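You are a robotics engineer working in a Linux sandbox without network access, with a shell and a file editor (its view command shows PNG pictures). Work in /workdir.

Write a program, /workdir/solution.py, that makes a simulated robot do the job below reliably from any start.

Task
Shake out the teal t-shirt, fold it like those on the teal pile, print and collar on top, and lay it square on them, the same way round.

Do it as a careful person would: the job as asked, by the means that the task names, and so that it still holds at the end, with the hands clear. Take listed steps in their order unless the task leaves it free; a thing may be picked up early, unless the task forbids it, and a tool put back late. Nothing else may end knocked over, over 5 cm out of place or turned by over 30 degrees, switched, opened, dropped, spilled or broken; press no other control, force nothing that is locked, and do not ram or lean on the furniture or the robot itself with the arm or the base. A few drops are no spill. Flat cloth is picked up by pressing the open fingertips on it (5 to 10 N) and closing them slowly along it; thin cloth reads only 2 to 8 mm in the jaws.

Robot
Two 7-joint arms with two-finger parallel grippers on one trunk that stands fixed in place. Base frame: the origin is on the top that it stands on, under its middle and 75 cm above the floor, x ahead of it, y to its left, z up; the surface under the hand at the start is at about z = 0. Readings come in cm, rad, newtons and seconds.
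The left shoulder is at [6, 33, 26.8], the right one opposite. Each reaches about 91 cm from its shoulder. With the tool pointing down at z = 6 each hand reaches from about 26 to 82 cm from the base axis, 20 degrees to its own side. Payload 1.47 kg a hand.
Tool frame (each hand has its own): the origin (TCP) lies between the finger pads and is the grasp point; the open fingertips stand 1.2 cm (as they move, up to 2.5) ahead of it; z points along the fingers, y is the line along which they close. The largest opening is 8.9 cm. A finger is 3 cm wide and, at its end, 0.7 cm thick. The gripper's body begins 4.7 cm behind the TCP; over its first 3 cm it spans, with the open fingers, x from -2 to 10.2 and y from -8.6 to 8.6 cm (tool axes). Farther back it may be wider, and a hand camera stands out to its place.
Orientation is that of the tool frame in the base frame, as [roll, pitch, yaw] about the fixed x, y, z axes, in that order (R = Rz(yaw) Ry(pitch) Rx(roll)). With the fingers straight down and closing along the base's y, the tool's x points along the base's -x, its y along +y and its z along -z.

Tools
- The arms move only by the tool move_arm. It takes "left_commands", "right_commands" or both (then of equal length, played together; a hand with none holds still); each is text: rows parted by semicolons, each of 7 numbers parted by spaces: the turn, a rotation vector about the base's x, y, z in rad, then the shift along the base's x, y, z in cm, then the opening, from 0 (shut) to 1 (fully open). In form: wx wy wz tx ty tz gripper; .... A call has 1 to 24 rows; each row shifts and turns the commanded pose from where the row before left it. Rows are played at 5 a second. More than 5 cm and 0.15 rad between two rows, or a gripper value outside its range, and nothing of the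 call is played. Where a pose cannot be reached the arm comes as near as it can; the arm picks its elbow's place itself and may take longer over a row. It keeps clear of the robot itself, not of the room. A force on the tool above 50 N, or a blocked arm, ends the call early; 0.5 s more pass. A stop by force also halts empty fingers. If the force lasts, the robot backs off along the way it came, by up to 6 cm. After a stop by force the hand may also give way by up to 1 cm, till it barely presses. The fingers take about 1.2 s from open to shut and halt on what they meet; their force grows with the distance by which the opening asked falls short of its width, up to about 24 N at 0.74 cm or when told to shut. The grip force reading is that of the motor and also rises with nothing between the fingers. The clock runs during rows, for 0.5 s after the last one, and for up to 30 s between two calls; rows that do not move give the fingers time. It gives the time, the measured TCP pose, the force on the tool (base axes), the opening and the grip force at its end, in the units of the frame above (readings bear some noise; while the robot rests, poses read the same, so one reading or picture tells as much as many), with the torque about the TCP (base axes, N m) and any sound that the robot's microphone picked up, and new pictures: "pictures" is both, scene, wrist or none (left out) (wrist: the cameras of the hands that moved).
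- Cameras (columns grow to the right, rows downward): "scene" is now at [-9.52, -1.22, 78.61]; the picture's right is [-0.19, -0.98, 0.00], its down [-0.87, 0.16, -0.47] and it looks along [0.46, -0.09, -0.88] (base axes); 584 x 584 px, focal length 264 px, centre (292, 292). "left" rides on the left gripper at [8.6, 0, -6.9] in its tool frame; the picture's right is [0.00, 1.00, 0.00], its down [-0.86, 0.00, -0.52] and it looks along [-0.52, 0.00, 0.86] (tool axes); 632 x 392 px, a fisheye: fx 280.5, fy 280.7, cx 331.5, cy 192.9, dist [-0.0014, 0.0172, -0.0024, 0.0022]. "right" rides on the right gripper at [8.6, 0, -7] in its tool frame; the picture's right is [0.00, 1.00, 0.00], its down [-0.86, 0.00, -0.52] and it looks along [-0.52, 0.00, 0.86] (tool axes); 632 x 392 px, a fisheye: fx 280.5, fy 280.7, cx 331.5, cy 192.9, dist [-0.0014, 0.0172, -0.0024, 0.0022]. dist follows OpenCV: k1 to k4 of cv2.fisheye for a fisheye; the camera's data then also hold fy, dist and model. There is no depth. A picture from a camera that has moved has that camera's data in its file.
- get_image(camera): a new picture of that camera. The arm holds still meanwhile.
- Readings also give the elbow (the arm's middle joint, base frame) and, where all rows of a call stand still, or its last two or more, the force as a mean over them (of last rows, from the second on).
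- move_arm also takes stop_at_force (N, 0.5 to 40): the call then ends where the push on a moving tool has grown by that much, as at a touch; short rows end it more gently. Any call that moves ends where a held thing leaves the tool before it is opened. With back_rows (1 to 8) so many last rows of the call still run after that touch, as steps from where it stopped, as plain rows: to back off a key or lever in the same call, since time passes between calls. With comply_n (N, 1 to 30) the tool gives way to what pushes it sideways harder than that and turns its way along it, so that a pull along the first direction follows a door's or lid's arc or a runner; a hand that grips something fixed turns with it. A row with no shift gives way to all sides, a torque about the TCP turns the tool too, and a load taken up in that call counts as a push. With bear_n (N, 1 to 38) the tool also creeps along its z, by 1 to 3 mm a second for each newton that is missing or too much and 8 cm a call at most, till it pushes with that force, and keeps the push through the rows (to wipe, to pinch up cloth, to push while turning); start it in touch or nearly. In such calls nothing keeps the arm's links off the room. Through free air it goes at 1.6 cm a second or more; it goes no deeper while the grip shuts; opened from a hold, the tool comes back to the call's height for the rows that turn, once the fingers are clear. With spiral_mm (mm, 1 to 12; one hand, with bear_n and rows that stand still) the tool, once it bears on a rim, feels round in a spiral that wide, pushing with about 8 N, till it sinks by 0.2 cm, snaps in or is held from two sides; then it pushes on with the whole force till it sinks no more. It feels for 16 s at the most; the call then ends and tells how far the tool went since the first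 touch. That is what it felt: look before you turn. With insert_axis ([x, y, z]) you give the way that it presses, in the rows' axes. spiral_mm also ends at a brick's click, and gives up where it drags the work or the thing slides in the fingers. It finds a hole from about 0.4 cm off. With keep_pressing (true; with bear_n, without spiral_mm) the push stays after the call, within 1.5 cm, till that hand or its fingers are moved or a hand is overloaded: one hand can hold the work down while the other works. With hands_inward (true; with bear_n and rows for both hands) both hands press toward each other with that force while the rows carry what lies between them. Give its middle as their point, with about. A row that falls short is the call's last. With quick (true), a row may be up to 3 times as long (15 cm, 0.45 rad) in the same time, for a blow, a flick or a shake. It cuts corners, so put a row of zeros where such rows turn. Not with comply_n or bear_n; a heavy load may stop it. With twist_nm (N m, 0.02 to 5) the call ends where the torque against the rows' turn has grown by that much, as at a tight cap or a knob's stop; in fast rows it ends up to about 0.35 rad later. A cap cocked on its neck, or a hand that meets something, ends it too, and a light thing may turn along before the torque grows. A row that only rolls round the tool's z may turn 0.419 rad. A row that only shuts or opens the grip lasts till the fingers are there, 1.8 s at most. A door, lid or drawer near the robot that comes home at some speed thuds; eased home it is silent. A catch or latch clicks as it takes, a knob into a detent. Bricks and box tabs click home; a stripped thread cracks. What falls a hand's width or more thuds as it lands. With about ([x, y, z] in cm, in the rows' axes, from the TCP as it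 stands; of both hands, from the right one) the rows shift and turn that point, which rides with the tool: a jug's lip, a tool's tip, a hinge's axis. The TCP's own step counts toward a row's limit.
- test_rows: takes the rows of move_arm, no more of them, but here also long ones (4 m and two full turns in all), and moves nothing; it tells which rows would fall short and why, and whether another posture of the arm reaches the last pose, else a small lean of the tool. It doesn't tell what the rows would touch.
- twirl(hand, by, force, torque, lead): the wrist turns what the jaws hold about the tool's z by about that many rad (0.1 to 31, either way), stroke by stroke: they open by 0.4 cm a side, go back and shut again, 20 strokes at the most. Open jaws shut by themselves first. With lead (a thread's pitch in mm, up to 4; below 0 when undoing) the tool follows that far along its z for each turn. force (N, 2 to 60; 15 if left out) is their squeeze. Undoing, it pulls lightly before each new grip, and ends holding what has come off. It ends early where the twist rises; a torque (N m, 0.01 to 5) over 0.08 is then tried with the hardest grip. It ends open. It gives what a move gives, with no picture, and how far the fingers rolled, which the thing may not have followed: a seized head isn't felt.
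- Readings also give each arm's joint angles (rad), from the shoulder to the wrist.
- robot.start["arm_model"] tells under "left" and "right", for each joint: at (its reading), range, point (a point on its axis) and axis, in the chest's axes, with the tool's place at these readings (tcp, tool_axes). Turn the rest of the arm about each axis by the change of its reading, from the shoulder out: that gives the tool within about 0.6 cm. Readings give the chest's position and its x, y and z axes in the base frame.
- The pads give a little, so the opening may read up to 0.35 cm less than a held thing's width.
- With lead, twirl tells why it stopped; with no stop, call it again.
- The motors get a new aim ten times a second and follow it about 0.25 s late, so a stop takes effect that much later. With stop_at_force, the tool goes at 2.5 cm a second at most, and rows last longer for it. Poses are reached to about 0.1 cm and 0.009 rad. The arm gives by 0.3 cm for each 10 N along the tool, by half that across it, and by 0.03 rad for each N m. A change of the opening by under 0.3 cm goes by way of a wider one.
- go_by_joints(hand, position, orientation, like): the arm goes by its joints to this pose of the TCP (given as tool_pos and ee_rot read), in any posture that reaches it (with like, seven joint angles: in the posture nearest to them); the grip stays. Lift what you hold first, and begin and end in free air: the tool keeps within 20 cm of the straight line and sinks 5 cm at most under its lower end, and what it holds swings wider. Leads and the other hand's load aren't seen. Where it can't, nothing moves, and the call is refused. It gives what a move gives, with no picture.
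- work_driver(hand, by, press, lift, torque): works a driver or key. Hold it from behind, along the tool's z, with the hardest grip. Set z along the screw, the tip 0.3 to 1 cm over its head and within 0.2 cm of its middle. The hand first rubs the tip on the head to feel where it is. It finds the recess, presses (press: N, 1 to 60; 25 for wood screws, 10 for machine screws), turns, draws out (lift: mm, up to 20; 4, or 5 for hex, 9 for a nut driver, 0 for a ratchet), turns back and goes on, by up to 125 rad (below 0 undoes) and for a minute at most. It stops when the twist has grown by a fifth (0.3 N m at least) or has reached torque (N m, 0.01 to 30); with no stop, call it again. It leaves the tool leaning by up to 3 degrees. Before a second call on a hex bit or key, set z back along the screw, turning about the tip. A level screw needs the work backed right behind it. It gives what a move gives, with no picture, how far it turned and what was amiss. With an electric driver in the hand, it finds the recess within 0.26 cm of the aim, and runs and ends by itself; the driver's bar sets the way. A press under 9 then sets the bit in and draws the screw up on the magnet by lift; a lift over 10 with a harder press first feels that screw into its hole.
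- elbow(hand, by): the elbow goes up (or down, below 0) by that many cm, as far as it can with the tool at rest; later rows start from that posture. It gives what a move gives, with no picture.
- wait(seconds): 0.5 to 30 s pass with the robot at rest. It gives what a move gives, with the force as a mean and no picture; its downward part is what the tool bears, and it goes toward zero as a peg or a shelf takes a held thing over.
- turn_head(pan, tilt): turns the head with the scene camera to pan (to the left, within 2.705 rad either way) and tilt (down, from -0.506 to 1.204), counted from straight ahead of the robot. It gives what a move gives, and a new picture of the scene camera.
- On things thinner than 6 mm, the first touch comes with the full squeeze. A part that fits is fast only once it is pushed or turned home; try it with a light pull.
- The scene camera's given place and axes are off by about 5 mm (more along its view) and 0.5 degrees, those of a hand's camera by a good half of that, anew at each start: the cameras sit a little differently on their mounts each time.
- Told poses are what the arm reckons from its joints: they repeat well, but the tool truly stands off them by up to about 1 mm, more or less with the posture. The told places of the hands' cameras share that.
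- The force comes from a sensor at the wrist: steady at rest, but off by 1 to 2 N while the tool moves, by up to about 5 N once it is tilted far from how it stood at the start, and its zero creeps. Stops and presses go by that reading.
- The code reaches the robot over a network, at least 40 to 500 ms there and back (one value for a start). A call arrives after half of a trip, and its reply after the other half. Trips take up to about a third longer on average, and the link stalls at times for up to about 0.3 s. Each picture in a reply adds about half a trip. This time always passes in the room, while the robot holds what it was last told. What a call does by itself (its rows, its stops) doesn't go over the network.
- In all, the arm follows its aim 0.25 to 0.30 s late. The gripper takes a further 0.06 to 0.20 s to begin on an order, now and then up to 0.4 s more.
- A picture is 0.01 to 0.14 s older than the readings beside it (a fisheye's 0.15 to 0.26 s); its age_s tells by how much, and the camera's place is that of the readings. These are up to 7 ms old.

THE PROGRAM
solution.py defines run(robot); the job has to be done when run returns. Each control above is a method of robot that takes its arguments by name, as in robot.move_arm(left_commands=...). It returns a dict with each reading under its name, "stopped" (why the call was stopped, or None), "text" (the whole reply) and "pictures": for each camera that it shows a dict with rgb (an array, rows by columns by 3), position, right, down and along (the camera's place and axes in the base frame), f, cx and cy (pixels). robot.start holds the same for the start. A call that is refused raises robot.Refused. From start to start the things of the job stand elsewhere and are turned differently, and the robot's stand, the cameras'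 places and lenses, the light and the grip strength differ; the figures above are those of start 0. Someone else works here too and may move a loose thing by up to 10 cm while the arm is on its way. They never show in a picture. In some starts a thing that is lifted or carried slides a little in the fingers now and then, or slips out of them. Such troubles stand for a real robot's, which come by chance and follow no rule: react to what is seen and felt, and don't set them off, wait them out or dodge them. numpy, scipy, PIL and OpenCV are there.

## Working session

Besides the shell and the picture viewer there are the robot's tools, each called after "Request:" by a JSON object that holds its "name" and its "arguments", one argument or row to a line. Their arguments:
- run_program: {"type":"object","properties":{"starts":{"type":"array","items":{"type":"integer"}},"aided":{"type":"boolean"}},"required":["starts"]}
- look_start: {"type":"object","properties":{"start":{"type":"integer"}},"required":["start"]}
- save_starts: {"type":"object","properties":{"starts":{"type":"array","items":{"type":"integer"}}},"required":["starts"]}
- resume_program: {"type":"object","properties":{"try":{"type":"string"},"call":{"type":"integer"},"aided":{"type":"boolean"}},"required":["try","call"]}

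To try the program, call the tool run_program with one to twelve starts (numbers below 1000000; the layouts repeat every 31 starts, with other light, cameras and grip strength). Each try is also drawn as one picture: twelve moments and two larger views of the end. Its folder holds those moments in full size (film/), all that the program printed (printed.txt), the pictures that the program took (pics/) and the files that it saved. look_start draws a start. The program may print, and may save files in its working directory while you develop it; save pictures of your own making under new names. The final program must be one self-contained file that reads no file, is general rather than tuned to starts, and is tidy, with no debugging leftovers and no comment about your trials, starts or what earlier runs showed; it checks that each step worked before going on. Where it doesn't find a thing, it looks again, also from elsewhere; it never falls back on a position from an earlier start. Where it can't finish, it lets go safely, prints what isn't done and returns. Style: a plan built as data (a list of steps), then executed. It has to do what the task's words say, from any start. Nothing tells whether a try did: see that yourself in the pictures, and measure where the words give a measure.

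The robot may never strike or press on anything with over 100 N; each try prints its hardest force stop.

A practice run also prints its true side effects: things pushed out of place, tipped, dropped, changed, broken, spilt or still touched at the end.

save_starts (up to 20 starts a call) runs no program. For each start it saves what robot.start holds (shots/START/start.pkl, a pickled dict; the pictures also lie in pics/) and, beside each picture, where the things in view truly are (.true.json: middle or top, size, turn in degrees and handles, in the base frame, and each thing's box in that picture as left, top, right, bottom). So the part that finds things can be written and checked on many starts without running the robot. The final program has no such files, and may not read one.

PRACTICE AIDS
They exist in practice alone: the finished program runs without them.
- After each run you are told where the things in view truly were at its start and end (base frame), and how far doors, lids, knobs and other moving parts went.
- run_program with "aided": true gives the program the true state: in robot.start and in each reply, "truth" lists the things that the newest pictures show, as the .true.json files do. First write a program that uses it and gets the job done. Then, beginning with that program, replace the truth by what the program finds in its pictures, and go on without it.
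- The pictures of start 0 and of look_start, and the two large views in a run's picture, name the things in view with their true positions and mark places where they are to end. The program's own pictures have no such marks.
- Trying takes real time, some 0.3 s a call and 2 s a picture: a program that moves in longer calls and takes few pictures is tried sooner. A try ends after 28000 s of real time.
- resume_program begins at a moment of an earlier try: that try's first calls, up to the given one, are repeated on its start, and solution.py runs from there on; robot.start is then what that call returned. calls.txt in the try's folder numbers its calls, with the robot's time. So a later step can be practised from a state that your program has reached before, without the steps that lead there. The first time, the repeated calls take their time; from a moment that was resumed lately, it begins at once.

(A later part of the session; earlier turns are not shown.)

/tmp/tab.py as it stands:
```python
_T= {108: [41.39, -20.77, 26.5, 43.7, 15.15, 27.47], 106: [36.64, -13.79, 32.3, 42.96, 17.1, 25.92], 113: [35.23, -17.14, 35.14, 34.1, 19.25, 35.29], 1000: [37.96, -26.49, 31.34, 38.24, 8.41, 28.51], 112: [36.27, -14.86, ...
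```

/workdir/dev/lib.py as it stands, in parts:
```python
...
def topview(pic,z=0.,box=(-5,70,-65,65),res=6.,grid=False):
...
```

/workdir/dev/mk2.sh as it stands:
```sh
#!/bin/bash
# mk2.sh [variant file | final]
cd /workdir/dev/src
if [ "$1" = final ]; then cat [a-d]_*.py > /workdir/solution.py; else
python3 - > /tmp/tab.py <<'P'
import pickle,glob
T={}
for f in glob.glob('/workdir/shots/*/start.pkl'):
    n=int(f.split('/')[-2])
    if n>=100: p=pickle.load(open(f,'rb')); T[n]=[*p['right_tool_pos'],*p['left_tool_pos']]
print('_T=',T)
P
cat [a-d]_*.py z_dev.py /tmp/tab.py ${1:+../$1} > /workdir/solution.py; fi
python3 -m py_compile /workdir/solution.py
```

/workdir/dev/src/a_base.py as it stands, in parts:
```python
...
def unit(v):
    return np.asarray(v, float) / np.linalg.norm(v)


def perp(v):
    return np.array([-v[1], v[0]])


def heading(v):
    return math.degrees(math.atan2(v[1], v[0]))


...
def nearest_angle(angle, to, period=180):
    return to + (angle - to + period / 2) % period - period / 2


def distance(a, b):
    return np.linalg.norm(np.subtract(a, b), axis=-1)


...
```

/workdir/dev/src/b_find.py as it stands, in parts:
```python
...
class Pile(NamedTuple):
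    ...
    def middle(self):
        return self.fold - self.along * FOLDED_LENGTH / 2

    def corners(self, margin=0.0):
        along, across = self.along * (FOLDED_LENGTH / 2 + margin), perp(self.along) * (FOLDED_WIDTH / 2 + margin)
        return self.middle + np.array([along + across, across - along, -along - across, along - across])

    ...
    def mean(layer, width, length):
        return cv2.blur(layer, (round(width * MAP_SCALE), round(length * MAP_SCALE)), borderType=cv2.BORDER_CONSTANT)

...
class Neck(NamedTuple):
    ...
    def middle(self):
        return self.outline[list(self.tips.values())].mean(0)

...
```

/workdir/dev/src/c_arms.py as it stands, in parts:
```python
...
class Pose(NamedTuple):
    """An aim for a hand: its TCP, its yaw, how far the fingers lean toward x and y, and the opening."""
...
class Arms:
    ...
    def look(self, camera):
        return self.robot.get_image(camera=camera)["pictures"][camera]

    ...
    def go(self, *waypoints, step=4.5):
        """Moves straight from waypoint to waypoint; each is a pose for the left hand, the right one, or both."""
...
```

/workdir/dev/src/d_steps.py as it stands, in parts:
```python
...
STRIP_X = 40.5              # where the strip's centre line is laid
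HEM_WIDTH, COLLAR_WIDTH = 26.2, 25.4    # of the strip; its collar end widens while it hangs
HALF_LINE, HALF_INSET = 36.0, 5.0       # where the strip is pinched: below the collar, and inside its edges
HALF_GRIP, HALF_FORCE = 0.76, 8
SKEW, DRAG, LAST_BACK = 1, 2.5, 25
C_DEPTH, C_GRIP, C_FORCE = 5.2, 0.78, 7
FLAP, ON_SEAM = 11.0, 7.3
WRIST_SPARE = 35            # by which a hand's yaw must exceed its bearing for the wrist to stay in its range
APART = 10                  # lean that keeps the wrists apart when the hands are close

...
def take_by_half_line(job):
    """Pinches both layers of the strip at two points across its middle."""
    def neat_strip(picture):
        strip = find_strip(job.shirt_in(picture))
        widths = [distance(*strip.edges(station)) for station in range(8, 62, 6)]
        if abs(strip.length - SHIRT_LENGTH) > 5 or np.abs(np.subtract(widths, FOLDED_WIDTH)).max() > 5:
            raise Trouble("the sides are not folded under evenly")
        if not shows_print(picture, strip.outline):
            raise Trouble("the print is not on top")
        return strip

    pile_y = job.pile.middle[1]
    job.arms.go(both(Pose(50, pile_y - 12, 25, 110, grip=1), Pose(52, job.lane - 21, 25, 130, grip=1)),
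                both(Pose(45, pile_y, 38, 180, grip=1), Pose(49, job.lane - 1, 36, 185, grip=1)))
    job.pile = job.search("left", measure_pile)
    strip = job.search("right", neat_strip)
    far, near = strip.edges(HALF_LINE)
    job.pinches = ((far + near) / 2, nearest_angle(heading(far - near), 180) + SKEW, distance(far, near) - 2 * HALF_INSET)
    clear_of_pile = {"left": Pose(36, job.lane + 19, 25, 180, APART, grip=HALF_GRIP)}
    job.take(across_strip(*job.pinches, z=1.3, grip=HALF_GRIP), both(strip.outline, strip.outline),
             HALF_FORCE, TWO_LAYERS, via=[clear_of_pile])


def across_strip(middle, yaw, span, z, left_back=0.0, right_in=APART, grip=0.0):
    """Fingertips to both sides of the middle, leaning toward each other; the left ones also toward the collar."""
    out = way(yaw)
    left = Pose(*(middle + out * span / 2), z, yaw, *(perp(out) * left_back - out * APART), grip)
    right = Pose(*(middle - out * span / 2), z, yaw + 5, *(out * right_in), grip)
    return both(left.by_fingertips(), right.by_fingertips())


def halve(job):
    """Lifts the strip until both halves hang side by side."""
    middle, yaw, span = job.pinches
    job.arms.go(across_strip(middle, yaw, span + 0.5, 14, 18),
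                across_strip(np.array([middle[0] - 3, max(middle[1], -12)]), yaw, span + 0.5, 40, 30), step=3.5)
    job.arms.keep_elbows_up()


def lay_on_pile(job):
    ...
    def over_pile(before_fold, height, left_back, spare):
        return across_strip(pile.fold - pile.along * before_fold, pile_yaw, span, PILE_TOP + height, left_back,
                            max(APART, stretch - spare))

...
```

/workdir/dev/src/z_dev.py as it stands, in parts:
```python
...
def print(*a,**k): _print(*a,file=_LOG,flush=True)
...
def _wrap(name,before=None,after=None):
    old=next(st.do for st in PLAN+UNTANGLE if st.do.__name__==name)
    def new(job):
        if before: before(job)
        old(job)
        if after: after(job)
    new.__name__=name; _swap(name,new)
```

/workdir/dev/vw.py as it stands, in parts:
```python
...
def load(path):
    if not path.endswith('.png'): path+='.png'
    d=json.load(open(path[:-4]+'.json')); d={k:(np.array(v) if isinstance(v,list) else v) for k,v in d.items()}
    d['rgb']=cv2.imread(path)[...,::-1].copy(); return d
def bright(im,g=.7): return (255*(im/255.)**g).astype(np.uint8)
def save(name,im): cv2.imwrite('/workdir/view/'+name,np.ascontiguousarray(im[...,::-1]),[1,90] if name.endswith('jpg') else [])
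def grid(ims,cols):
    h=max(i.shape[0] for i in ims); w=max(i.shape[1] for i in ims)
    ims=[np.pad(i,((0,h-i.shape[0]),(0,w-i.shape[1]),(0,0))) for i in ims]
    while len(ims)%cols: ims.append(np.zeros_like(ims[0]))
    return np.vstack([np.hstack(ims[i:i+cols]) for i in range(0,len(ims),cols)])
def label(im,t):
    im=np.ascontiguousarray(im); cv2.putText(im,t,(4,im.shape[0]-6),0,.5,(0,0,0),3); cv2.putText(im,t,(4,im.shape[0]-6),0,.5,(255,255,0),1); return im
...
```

View /workdir/view/v.jpg

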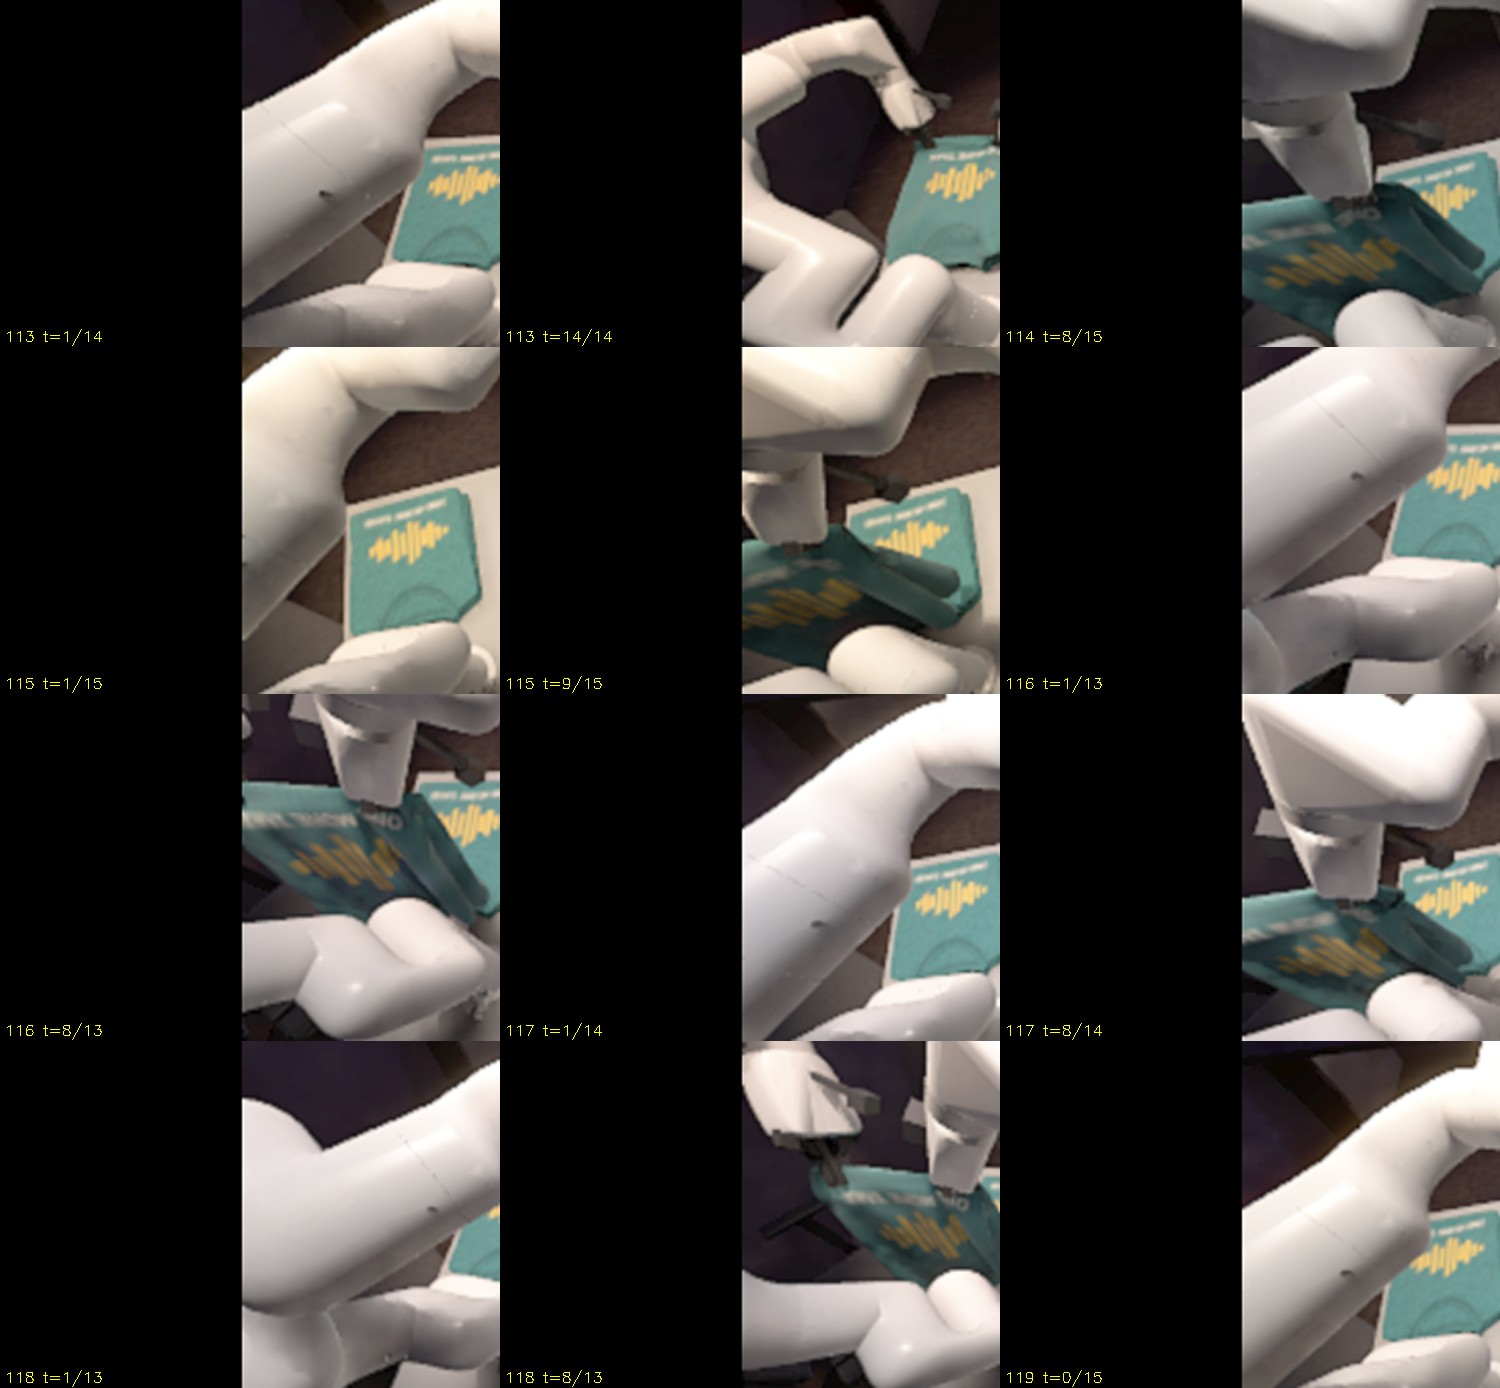

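```bash
cd /workdir/dev; python3 - <<'E'
import re
p='src/d_steps.py'; s=open(p).read()
s=s.replace("""HALF_LINE, HALF_INSET = 36.0, 5.0       # where the strip is pinched: below the collar, and inside its edges
""","""HALF_LINE = 36.0            # how far below the collar the strip is pinched
FAR_INSET, NEAR_INSET, TILT, TAUT = 5.0, 5.0, 0.0, 0.5
""")
s=s.replace("HEM_WIDTH, COLLAR_WIDTH = 26.2, 25.4","HEM_WIDTH, COLLAR_WIDTH = 25.4, 23.0").replace("FLAP, ON_SEAM = 11.0, 7.3","FLAP, ON_SEAM = 11.0, 6.0").replace("APART = 10 ","APART = 12 ")
s=s.replace("""    job.pinches = ((far + near) / 2, nearest_angle(heading(far - near), 180) + SKEW, distance(far, near) - 2 * HALF_INSET)
""","""    far, near = far + unit(near - far) * FAR_INSET, near + unit(far - near) * NEAR_INSET
    job.pinches = ((far + near) / 2, nearest_angle(heading(far - near), 180) + SKEW, distance(far, near))
""")
s=s.replace("""def across_strip(middle, yaw, span, z, left_back=0.0, right_in=APART, grip=0.0):""","""def across_strip(middle, yaw, span, z, left_back=0.0, right_in=APART, grip=0.0):""")
s=s.replace("""    left = Pose(*(middle + out * span / 2), z, yaw,""","""    tilt = TILT * np.clip((z - 8) / 20, 0, 1) / 2
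    left = Pose(*(middle + out * span / 2), z - tilt, yaw,""").replace("right = Pose(*(middle - out * span / 2), z, yaw + 5","right = Pose(*(middle - out * span / 2), z + tilt, yaw + 5")
s=s.replace("span + 0.5","span + TAUT")
s=s.replace("""        return across_strip(pile.fold - pile.along * before_fold, pile_yaw,""","""        return across_strip(pile.fold - pile.along * before_fold + perp(pile.along) * (FAR_INSET - NEAR_INSET) / 2, pile_yaw,""")
open(p,'w').write(s)
E
cat > v5.py <<'E'
def _variant(S,proxy):
    g=[1,1,0,1,1,1,0,0,0,1,0]; k=(S-105)%12
    row=[0]*11 if k==11 else g[-k:]+g[:-k] if k else g
    F=dict(FAR_INSET=(4.8,6.0),NEAR_INSET=(3.8,4.9),TILT=(0,2.0),DRAG=(2.5,4.5),SKEW=(0.5,3))
    V={n:v[b] for (n,v),b in zip(F.items(),row)}
    globals().update(V); print('variant',' '.join(f'{k[0]}={v}' for k,v in V.items()))
    def hook(tag,name,kw):
        if tag in ('draw_out','take_off_pile','back_off'): raise _Enough
    proxy.hook=hook
    def side(job):
        a=job.arms; y=job.pile.middle[1]
        a.go({'right':Pose(38,y-27,15,90,0,25,1)}); a.look('right')
        a.go({'right':Pose(44,y-45,26,90,0,0,1)})
        for s in (-1,1):
            a.go({'left':Pose(42,y+s*14,30,180,grip=1)}); a.look('left')
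    _wrap('inspect',before=side)
E
./mk2.sh v5.py; cd /tmp; for s in 113 114; do python3 /workdir/dev/fake3.py $s 0 2>&1 | tail -3; grep variant log.txt; tail -2 /tmp/log.txt | cut -c1-150; done
```

```text
   !! right short 0.0 q7 2.76 q4 1.34
   !! right short 0.0 q7 2.75 q4 1.49
variant F=6.0 N=4.9 T=2.0 D=2.5 S=0.5
#53 inspect look left
The shirt lies folded on the pile.
   !! right short 0.0 q7 2.76 q4 1.36
   !! right short 0.0 q7 2.75 q4 1.56
variant F=4.8 N=4.9 T=2.0 D=4.5 S=0.5
#53 inspect look left
The shirt lies folded on the pile.
```

Request:
{"name": "run_program", "arguments": {
  "starts": [113,114,115,116,117,118,119,120,121,122,123,124],
  "aided": true
}}

```text
start 113: the program ran to its end; ended at 123 s after 55 calls; force stops 0; side effects: none; picture: runs/021_start113/film.png
truly, at the start (base frame, cm): teal t-shirt middle [31.3, -1.1, 2.1], its own corners (two of the hem, then the upper outer ends) [[23.8, 2.4, 0.2], [36.0, 22.0, 0.2], [51.8, -14.0, 1.8], [15.4, 7.7, 0.3]], the middle of its top edge [27.7, -22.5, 0.2], 40% lying open; folded teal t-shirt middle [36.6, 41.4, 2.9], turned 91.0 degrees; folded teal t-shirt middle [34.9, 40.9, 0.9], turned 89.0 degrees
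truly, at the end (base frame, cm): teal t-shirt middle [37.9, 42.5, 5.4], its own corners (two of the hem, then the upper outer ends) [[24.0, 34.6, 4.1], [23.3, 46.7, 4.7], [27.8, 41.9, 5.3], [30.3, 48.5, 5.3]], the middle of its top edge [21.1, 41.1, 4.1], 27% lying open; folded teal t-shirt middle [36.7, 41.4, 2.9], turned 91.0 degrees; folded teal t-shirt middle [34.9, 40.9, 0.9], turned 89.0 degrees

start 114: the program ran to its end; ended at 112 s after 53 calls; force stops 0; side effects: none; picture: runs/021_start114/film.png
truly, at the start (base frame, cm): teal t-shirt middle [27.7, -8.9, 2.1], its own corners (two of the hem, then the upper outer ends) [[19.8, -6.4, 0.2], [29.3, 14.6, 0.2], [49.8, -18.9, 1.8], [10.8, -2.2, 0.3]], the middle of its top edge [27.0, -30.5, 0.2], 40% lying open; folded teal t-shirt middle [36.7, 36.4, 2.9], turned 91.0 degrees; folded teal t-shirt middle [34.9, 35.9, 0.9], turned 89.0 degrees
truly, at the end (base frame, cm): teal t-shirt middle [37.6, 35.8, 5.2], its own corners (two of the hem, then the upper outer ends) [[22.4, 25.1, 4.2], [25.3, 40.9, 5.0], [28.6, 34.8, 4.6], [28.0, 42.1, 6.8]], the middle of its top edge [20.2, 34.8, 4.1], 28% lying open; folded teal t-shirt middle [36.7, 36.4, 2.9], turned 91.0 degrees; folded teal t-shirt middle [34.9, 35.9, 0.9], turned 89.0 degrees

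start 115: the program ran to its end; ended at 125 s after 55 calls; force stops 0; side effects: none; picture: runs/021_start115/film.png
truly, at the start (base frame, cm): teal t-shirt middle [28.7, -3.6, 2.1], its own corners (two of the hem, then the upper outer ends) [[21.5, 0.4, 0.2], [34.9, 19.1, 0.2], [48.3, -17.8, 1.8], [13.5, 6.3, 0.3]], the middle of its top edge [23.7, -24.6, 0.2], 40% lying open; folded teal t-shirt middle [36.7, 41.4, 2.9], turned 91.0 degrees; folded teal t-shirt middle [34.9, 40.9, 0.9], turned 89.0 degrees
truly, at the end (base frame, cm): teal t-shirt middle [37.5, 42.3, 5.3], its own corners (two of the hem, then the upper outer ends) [[23.7, 35.6, 4.1], [24.4, 46.0, 4.8], [27.7, 41.7, 5.5], [29.2, 50.3, 7.0]], the middle of its top edge [19.9, 42.3, 4.1], 28% lying open; folded teal t-shirt middle [36.7, 41.4, 2.9], turned 91.0 degrees; folded teal t-shirt middle [34.9, 40.9, 0.9], turned 89.0 degrees

start 116: the program ran to its end; ended at 119 s after 55 calls; force stops 0; side effects: none; picture: runs/021_start116/film.png
truly, at the start (base frame, cm): teal t-shirt middle [27.9, -1.5, 2.1], its own corners (two of the hem, then the upper outer ends) [[20.3, 1.6, 0.2], [31.4, 21.8, 0.2], [49.1, -13.3, 1.8], [11.6, 6.5, 0.3]], the middle of its top edge [25.4, -23.0, 0.2], 40% lying open; folded teal t-shirt middle [36.7, 41.4, 2.9], turned 91.0 degrees; folded teal t-shirt middle [34.9, 40.9, 0.9], turned 89.0 degrees; circuit card middle [26.9, -51.5, 4.0], turned 90.0 degrees
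truly, at the end (base frame, cm): teal t-shirt middle [37.2, 41.4, 5.3], its own corners (two of the hem, then the upper outer ends) [[25.6, 35.3, 5.1], [23.1, 47.9, 4.4], [27.6, 40.0, 4.6], [29.2, 45.7, 5.9]], the middle of its top edge [19.8, 40.2, 4.1], 28% lying open; folded teal t-shirt middle [36.7, 41.4, 2.9], turned 91.0 degrees; folded teal t-shirt middle [34.9, 40.9, 0.9], turned 89.0 degrees

start 117: the program ran to its end; ended at 118 s after 55 calls; force stops 0; side effects: none; picture: runs/021_start117/film.png
truly, at the start (base frame, cm): teal t-shirt middle [31.0, -4.4, 2.1], its own corners (two of the hem, then the upper outer ends) [[23.1, -2.1, 0.2], [32.1, 19.1, 0.2], [53.2, -14.0, 1.8], [14.0, 1.9, 0.3]], the middle of its top edge [30.7, -26.1, 0.2], 40% lying open; folded teal t-shirt middle [36.7, 41.4, 2.9], turned 91.0 degrees; folded teal t-shirt middle [34.9, 40.9, 0.9], turned 89.0 degrees
truly, at the end (base frame, cm): teal t-shirt middle [37.4, 42.4, 5.3], its own corners (two of the hem, then the upper outer ends) [[24.5, 36.2, 5.4], [23.6, 46.2, 4.6], [28.6, 41.3, 4.4], [28.5, 49.4, 5.8]], the middle of its top edge [19.4, 43.1, 4.1], 27% lying open; folded teal t-shirt middle [36.7, 41.4, 2.9], turned 91.0 degrees; folded teal t-shirt middle [34.9, 40.9, 0.9], turned 89.0 degrees

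start 118: the program ran to its end; ended at 113 s after 55 calls; force stops 0; side effects: none; picture: runs/021_start118/film.png
truly, at the start (base frame, cm): teal t-shirt middle [32.2, -2.2, 2.1], its own corners (two of the hem, then the upper outer ends) [[24.6, 1.1, 0.2], [36.4, 20.9, 0.2], [52.9, -14.7, 1.8], [16.1, 6.3, 0.3]], the middle of its top edge [29.0, -23.7, 0.2], 40% lying open; folded teal t-shirt middle [36.7, 41.4, 2.9], turned 91.0 degrees; folded teal t-shirt middle [34.9, 40.9, 0.9], turned 89.0 degrees
truly, at the end (base frame, cm): teal t-shirt middle [38.1, 41.4, 5.3], its own corners (two of the hem, then the upper outer ends) [[24.7, 34.0, 4.1], [23.0, 45.3, 4.4], [29.8, 40.9, 4.7], [29.2, 47.2, 6.2]], the middle of its top edge [20.9, 40.8, 4.1], 27% lying open; folded teal t-shirt middle [36.7, 41.4, 2.9], turned 91.0 degrees; folded teal t-shirt middle [34.9, 40.9, 0.9], turned 89.0 degrees

start 119: the program ran to its end; ended at 116 s after 54 calls; force stops 0; side effects: none; picture: runs/021_start119/film.png
truly, at the start (base frame, cm): teal t-shirt middle [27.8, -2.5, 2.1], its own corners (two of the hem, then the upper outer ends) [[20.3, 0.9, 0.2], [32.4, 20.6, 0.2], [48.4, -15.3, 1.8], [11.9, 6.3, 0.3]], the middle of its top edge [24.3, -23.9, 0.2], 40% lying open; folded teal t-shirt middle [36.7, 41.4, 2.9], turned 91.0 degrees; folded teal t-shirt middle [34.9, 40.9, 0.9], turned 89.0 degrees; circuit card middle [26.9, -51.5, 4.0], turned 90.0 degrees
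truly, at the end (base frame, cm): teal t-shirt middle [37.5, 42.3, 5.4], its own corners (two of the hem, then the upper outer ends) [[24.0, 34.9, 4.1], [24.9, 48.5, 5.2], [26.3, 44.5, 6.1], [29.4, 48.6, 7.2]], the middle of its top edge [20.8, 40.4, 4.3], 28% lying open; folded teal t-shirt middle [36.7, 41.4, 2.9], turned 91.0 degrees; folded teal t-shirt middle [34.9, 40.9, 0.9], turned 89.0 degrees

start 120: the program ran to its end; ended at 120 s after 54 calls; force stops 0; side effects: none; picture: runs/021_start120/film.png
truly, at the start (base frame, cm): teal t-shirt middle [28.0, -4.4, 2.1], its own corners (two of the hem, then the upper outer ends) [[20.2, -1.7, 0.2], [30.3, 19.0, 0.2], [49.8, -15.1, 1.8], [11.3, 2.8, 0.3]], the middle of its top edge [26.6, -26.0, 0.2], 40% lying open; folded teal t-shirt middle [36.6, 41.4, 2.9], turned 91.0 degrees; folded teal t-shirt middle [34.9, 40.9, 0.9], turned 89.0 degrees
truly, at the end (base frame, cm): teal t-shirt middle [37.9, 41.0, 5.3], its own corners (two of the hem, then the upper outer ends) [[24.0, 33.1, 4.7], [23.4, 44.1, 4.7], [30.0, 38.3, 5.3], [28.8, 47.1, 7.0]], the middle of its top edge [20.8, 42.0, 4.1], 28% lying open; folded teal t-shirt middle [36.7, 41.4, 2.9], turned 91.0 degrees; folded teal t-shirt middle [34.9, 40.9, 0.9], turned 89.0 degrees

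start 121: the program ran to its end; ended at 131 s after 55 calls; force stops 0; side effects: none; picture: runs/021_start121/film.png
truly, at the start (base frame, cm): teal t-shirt middle [28.3, -4.2, 2.1], its own corners (two of the hem, then the upper outer ends) [[21.6, 0.7, 0.2], [37.4, 17.6, 0.2], [45.9, -20.8, 1.8], [14.4, 7.6, 0.3]], the middle of its top edge [20.6, -24.4, 0.2], 40% lying open; folded teal t-shirt middle [36.7, 41.4, 2.9], turned 91.0 degrees; folded teal t-shirt middle [34.9, 40.9, 0.9], turned 89.0 degrees
truly, at the end (base frame, cm): teal t-shirt middle [38.1, 41.4, 5.2], its own corners (two of the hem, then the upper outer ends) [[24.3, 35.0, 4.8], [22.7, 44.9, 4.4], [29.7, 42.9, 4.4], [31.2, 49.8, 5.3]], the middle of its top edge [20.5, 40.6, 4.1], 28% lying open; folded teal t-shirt middle [36.7, 41.4, 2.9], turned 91.0 degrees; folded teal t-shirt middle [34.9, 40.9, 0.9], turned 89.0 degrees

start 122: the program ran to its end; ended at 118 s after 55 calls; force stops 0; side effects: none; picture: runs/021_start122/film.png
truly, at the start (base frame, cm): teal t-shirt middle [32.6, 0.4, 2.1], its own corners (two of the hem, then the upper outer ends) [[25.0, 3.8, 0.2], [37.0, 23.5, 0.2], [53.3, -12.2, 1.8], [16.6, 9.1, 0.3]], the middle of its top edge [29.2, -21.0, 0.2], 40% lying open; folded teal t-shirt middle [36.7, 41.4, 2.9], turned 91.0 degrees; folded teal t-shirt middle [34.9, 40.9, 0.9], turned 89.0 degrees
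truly, at the end (base frame, cm): teal t-shirt middle [37.4, 41.8, 5.5], its own corners (two of the hem, then the upper outer ends) [[24.9, 33.3, 4.6], [23.8, 47.1, 4.3], [28.3, 39.5, 4.8], [30.0, 48.9, 6.2]], the middle of its top edge [19.9, 40.3, 4.1], 27% lying open; folded teal t-shirt middle [36.7, 41.4, 2.9], turned 91.0 degrees; folded teal t-shirt middle [34.9, 40.9, 0.9], turned 89.0 degrees

start 123: the program ran to its end; ended at 118 s after 55 calls; force stops 0; side effects: none; picture: runs/021_start123/film.png
truly, at the start (base frame, cm): teal t-shirt middle [28.8, -2.0, 2.1], its own corners (two of the hem, then the upper outer ends) [[21.2, 1.2, 0.2], [32.8, 21.1, 0.2], [49.6, -14.4, 1.8], [12.7, 6.4, 0.3]], the middle of its top edge [25.7, -23.5, 0.2], 40% lying open; folded teal t-shirt middle [36.7, 41.4, 2.9], turned 91.0 degrees; folded teal t-shirt middle [34.9, 40.9, 0.9], turned 89.0 degrees
truly, at the end (base frame, cm): teal t-shirt middle [37.5, 42.4, 5.4], its own corners (two of the hem, then the upper outer ends) [[23.6, 36.5, 4.9], [23.2, 48.0, 4.7], [29.1, 41.3, 5.4], [28.3, 49.0, 7.1]], the middle of its top edge [19.6, 43.7, 4.1], 27% lying open; folded teal t-shirt middle [36.7, 41.4, 2.9], turned 91.0 degrees; folded teal t-shirt middle [34.9, 40.9, 0.9], turned 89.0 degrees

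start 124: the program ran to its end; ended at 122 s after 55 calls; force stops 0; side effects: none; picture: runs/021_start124/film.png
truly, at the start (base frame, cm): teal t-shirt middle [28.2, -5.0, 2.1], its own corners (two of the hem, then the upper outer ends) [[20.6, -2.0, 0.2], [31.6, 18.3, 0.2], [49.4, -16.7, 1.8], [11.9, 2.9, 0.3]], the middle of its top edge [25.8, -26.5, 0.2], 40% lying open; folded teal t-shirt middle [36.7, 41.4, 2.9], turned 91.0 degrees; folded teal t-shirt middle [34.9, 40.9, 0.9], turned 89.0 degrees
truly, at the end (base frame, cm): teal t-shirt middle [37.7, 42.2, 5.4], its own corners (two of the hem, then the upper outer ends) [[23.6, 38.5, 4.3], [24.3, 52.3, 5.0], [27.6, 39.5, 5.1], [29.0, 47.7, 5.7]], the middle of its top edge [19.8, 41.0, 4.1], 27% lying open; folded teal t-shirt middle [36.7, 41.4, 2.9], turned 91.0 degrees; folded teal t-shirt middle [34.9, 40.9, 0.9], turned 89.0 degrees
```

```bash
cd /workdir/dev; cat > e15.py <<'E'
"""edges from straight above each side"""
import re,glob,json,sys,numpy as np
from vw import *
G={}; exec(open('src/a_base.py').read()+open('src/b_find.py').read(),G)
np.set_printoptions(precision=1,suppress=True,linewidth=200)
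run=int(sys.argv[1]); ims=[]; R=[]
al=np.array([np.cos(np.radians(1)),np.sin(np.radians(1))]); ac=G['perp'](al)
def profile(p,mid,side,z):
    o=G['outlines'](G['teal_mask'](G['top_view'](p,z))&G['filled'](G['Pile'](mid+al*17.2,al).corners(8)))[0]
    s,t=(o-mid)@al,(o-mid)@ac
    return np.array([(side*t[np.abs(s-k)<1.5]).max() for k in (15,9,3,-3,-9,-13)]),(side*t).max(),s.min(),s.max()
for d in sorted(glob.glob(f'/workdir/runs/{run:03d}_start*'),key=lambda d:int(d.split('start')[1])):
    s=d.split('start')[1]; log=open(d+'/log.txt').read()
    var=(re.findall(r'variant (.*)',log) or [''])[0]
    m=re.findall(r'pile \[([\d.]+), ([\d.]+)\]',log)
    if not m: continue
    yp=min((41.4,36.4,31.4),key=lambda y:abs(y-float(m[-1][1]))); mid=np.array([36.7,yp])
    P=[load(f) for f in sorted(glob.glob(d+'/pics/*_left.png'))]
    ov=[p for p in P if abs(p['position'][1]-yp)<4 and p['position'][2]>40]
    sd={k:[p for p in P if abs(p['position'][1]-yp-14*k)<2.5 and 33<p['position'][2]<40 and p['position'][0]>48] for k in(-1,1)}
    if len(ov)<2 or not sd[1]: print(s,'incomplete'); continue
    l,lm,*_=profile(sd[1][-1],mid,1,5.5); r,rm,s0,s1=profile(sd[-1][-1],mid,-1,5.5)
    _,pl,p0,p1=profile(ov[0],mid,1,3.4); _,pr,_,_=profile(ov[0],mid,-1,3.4)
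    _,_,s0,s1=profile(ov[-1],mid,1,4.6)
    T=[json.loads(x[9:]) for x in log.split('\n') if x.startswith('   truth')]
    nk=(np.array(T[-1]['neck'][:2])-mid)@ac if T else np.nan
    st=np.array(re.findall(r'\d+:(-[\d.]+)/([\d.]+)',log)[-5:],float); w=st[:,1]-st[:,0]
    print(s,var,'| L',l,'R',r,'max %.1f %.1f W %.1f (pile %.1f %.1f) s %.1f %.1f (%.1f %.1f) neck %.1f'%(lm,rm,lm+rm,pl,pr,s0,s1,p0,p1,nk),'strip',w[[0,2,4]],st[0])
    R.append(([float(x.split('=')[1]) for x in var.split()],[lm,rm,lm+rm,lm+rm-w[1],l[0]+r[0],nk]))
    im=np.ascontiguousarray(bright(topview(ov[-1],5.5,box=(14,60,yp-20,yp+20),res=9.),.6))
    cv2.rectangle(im,(int((20-13.25)*9),int((60-54.3)*9)),(int((20+13.25)*9),int((60-20)*9)),(255,0,0),1)
    ims.append(label(im,f'{s} {var}'))
save('v.jpg',grid(ims,4))
try:
    X=np.array([r[0] for r in R]); Y=np.array([r[1] for r in R]); print('mean  left right W flare Wfold neck',Y.mean(0),'sd',Y.std(0))
    for k in range(X.shape[1]):
        hi=X[:,k]>X[:,k].min()
        if hi.any(): print(var.split()[k].split('=')[0],Y[hi].mean(0)-Y[~hi].mean(0))
except Exception as e: print(e)
E
python3 e12.py 21 | grep -v collar; python3 e15.py 21
```

```text
113 F=6.0 N=4.9 T=2.0 D=2.5 S=0.5 | 44/41 41/37 | 41/41 37/37 | 85/81 70/78
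114 F=4.8 N=4.9 T=2.0 D=4.5 S=0.5 | 55/45 28/40 | 40/40 35/35 | 80/72 75/72
115 F=6.0 N=3.8 T=2.0 D=4.5 S=3 | 36/43 33/36 | 40/36 36/33 | 79/63 76/63
116 F=4.8 N=3.8 T=0 D=2.5 S=0.5 | 44/39 28/37 | 48/44 48/39 44/39 | 71/76 69/69
117 F=6.0 N=4.9 T=0 D=4.5 S=3 | 33/40 23/33 | 36/36 | 69/69 63/63
118 F=4.8 N=4.9 T=2.0 D=2.5 S=3 | 47/40 40/40 | 40/40 36/36 | 80/72 76/68
119 F=6.0 N=3.8 T=2.0 D=4.5 S=0.5 | 35/40 29/32 | 45/35 40/35 | 67/80 67/77
120 F=4.8 N=4.9 T=0 D=4.5 S=3 | 36/44 31/39 | 47/36 44/36 | 81/81 75/75
121 F=4.8 N=3.8 T=2.0 D=2.5 S=3 | 35/51 31/47 | 47/35 43/35 | 82/82 70/82
122 F=4.8 N=3.8 T=0 D=4.5 S=0.5 | 40/35 35/33 | 40/35 35/35 | 68/64 59/64
123 F=6.0 N=3.8 T=0 D=2.5 S=3 | 43/40 40/36 | 36/43 36/40 | 73/69 73/63
124 F=6.0 N=4.9 T=0 D=2.5 S=0.5 | 43/43 27/35 | 43/35 41/35 | 81/73 76/68
113 F=6.0 N=4.9 T=2.0 D=2.5 S=0.5 | L [13.9 14.1 14.9 15.6 16.3 15.9] R [14.1 14.  13.8 13.8 13.7 13.5] max 16.3 14.1 W 30.4 (pile 14.1 13.5) s -17.6 17.7 (-16.8 17.9) neck -0.0 strip [24.3 25.7 26.2] [-11.2  13.1]
114 F=4.8 N=4.9 T=2.0 D=4.5 S=0.5 | L [13.6 13.5 13.7 13.7 13.9 13.7] R [14.7 14.7 15.1 15.9 17.  15.8] max 13.9 17.0 W 30.8 (pile 13.9 14.1) s -19.5 17.9 (-17.0 18.1) neck -1.3 strip [23.8 25.8 26.1] [-11.1  12.7]
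115 F=6.0 N=3.8 T=2.0 D=4.5 S=3 | L [13.5 13.4 14.2 15.1 15.4 15.3] R [14.6 14.5 14.2 14.1 14.  13.9] max 15.4 14.6 W 30.0 (pile 13.6 14.1) s -18.1 18.1 (-16.5 18.1) neck 1.2 strip [23.5 24.6 25.6] [-10.7  12.8]
116 F=4.8 N=3.8 T=0 D=2.5 S=0.5 | L [13.6 13.5 13.4 13.9 14.1 13.8] R [14.6 14.5 14.3 14.6 15.  14.8] max 14.1 15.0 W 29.1 (pile 13.9 14.1) s -19.8 17.8 (-17.0 18.0) neck -0.9 strip [25.1 26.2 26.8] [-12.3  12.8]
117 F=6.0 N=4.9 T=0 D=4.5 S=3 | L [13.9 13.7 14.3 14.8 15.  14.9] R [14.2 14.2 13.9 13.8 13.7 13.5] max 15.0 14.2 W 29.3 (pile 14.2 13.4) s -17.4 17.9 (-16.8 18.0) neck 2.0 strip [24.5 25.2 26.3] [-11.3  13.2]
118 F=4.8 N=4.9 T=2.0 D=2.5 S=3 | L [14.1 13.7 13.8 14.1 14.  13.6] R [14.1 14.  14.3 14.7 13.7 13.1] max 14.1 14.7 W 28.8 (pile 13.9 13.6) s -17.1 18.4 (-16.6 18.1) neck -0.3 strip [23.4 25.  26.5] [-10.8  12.6]
119 F=6.0 N=3.8 T=2.0 D=4.5 S=0.5 | L [13.7 13.9 14.8 15.8 15.9 15.5] R [14.4 14.3 14.1 14.  13.8 13.6] max 16.0 14.4 W 30.4 (pile 14.1 13.7) s -18.6 17.9 (-17.0 17.9) neck -0.7 strip [24.5 25.8 25.2] [-11.3  13.2]
120 F=4.8 N=4.9 T=0 D=4.5 S=3 | L [13.4 13.3 13.3 13.6 13.5 13.3] R [14.7 14.7 14.9 15.7 16.  15.8] max 13.6 16.0 W 29.6 (pile 13.6 14.2) s -17.8 17.9 (-17.0 17.9) neck 0.9 strip [23.9 25.8 26. ] [-12.2  11.7]
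121 F=4.8 N=3.8 T=2.0 D=2.5 S=3 | L [13.6 13.5 13.5 13.6 13.9 13.7] R [14.6 14.5 14.5 15.3 14.4 13.8] max 13.9 15.3 W 29.1 (pile 13.7 14.1) s -18.0 18.1 (-16.8 18.1) neck -0.5 strip [23.9 25.  26.5] [-10.3  13.6]
122 F=4.8 N=3.8 T=0 D=4.5 S=0.5 | L [14.1 14.  14.  14.3 14.2 13.9] R [13.9 13.8 13.7 13.6 13.5 13.2] max 14.3 13.9 W 28.2 (pile 14.2 13.5) s -18.3 18.0 (-16.5 18.1) neck -0.8 strip [22.9 24.1 26.1] [-11.1  11.8]
123 F=6.0 N=3.8 T=0 D=2.5 S=3 | L [13.9 14.  14.5 15.3 15.7 15.5] R [14.2 14.  13.9 13.8 13.7 13.4] max 15.7 14.2 W 29.9 (pile 14.1 13.6) s -17.7 17.9 (-17.0 17.9) neck 2.6 strip [24.  24.8 26. ] [-11.1  12.9]
124 F=6.0 N=4.9 T=0 D=2.5 S=0.5 | L [13.4 13.2 14.  14.7 14.8 14.2] R [14.7 14.7 14.5 14.5 14.4 14.1] max 14.8 14.7 W 29.6 (pile 13.5 14.5) s -18.5 17.8 (-17.2 17.9) neck -0.1 strip [24.  24.8 25.2] [-10.4  13.6]
mean  left right W flare Wfold neck [14.8 14.8 29.6  5.  28.1  0.2] sd [0.9 0.8 0.7 0.8 0.1 1.2]
F [ 1.6 -0.9  0.6  0.8 -0.1  1.3]
N [-0.3  0.6  0.3  0.2  0.   0. ]
T [ 0.3  0.3  0.7  0.8  0.  -0.9]
D [-0.1  0.3  0.2  0.5  0.   0.1]
S [-0.3 -0.  -0.3 -0.   0.   1.6]
```

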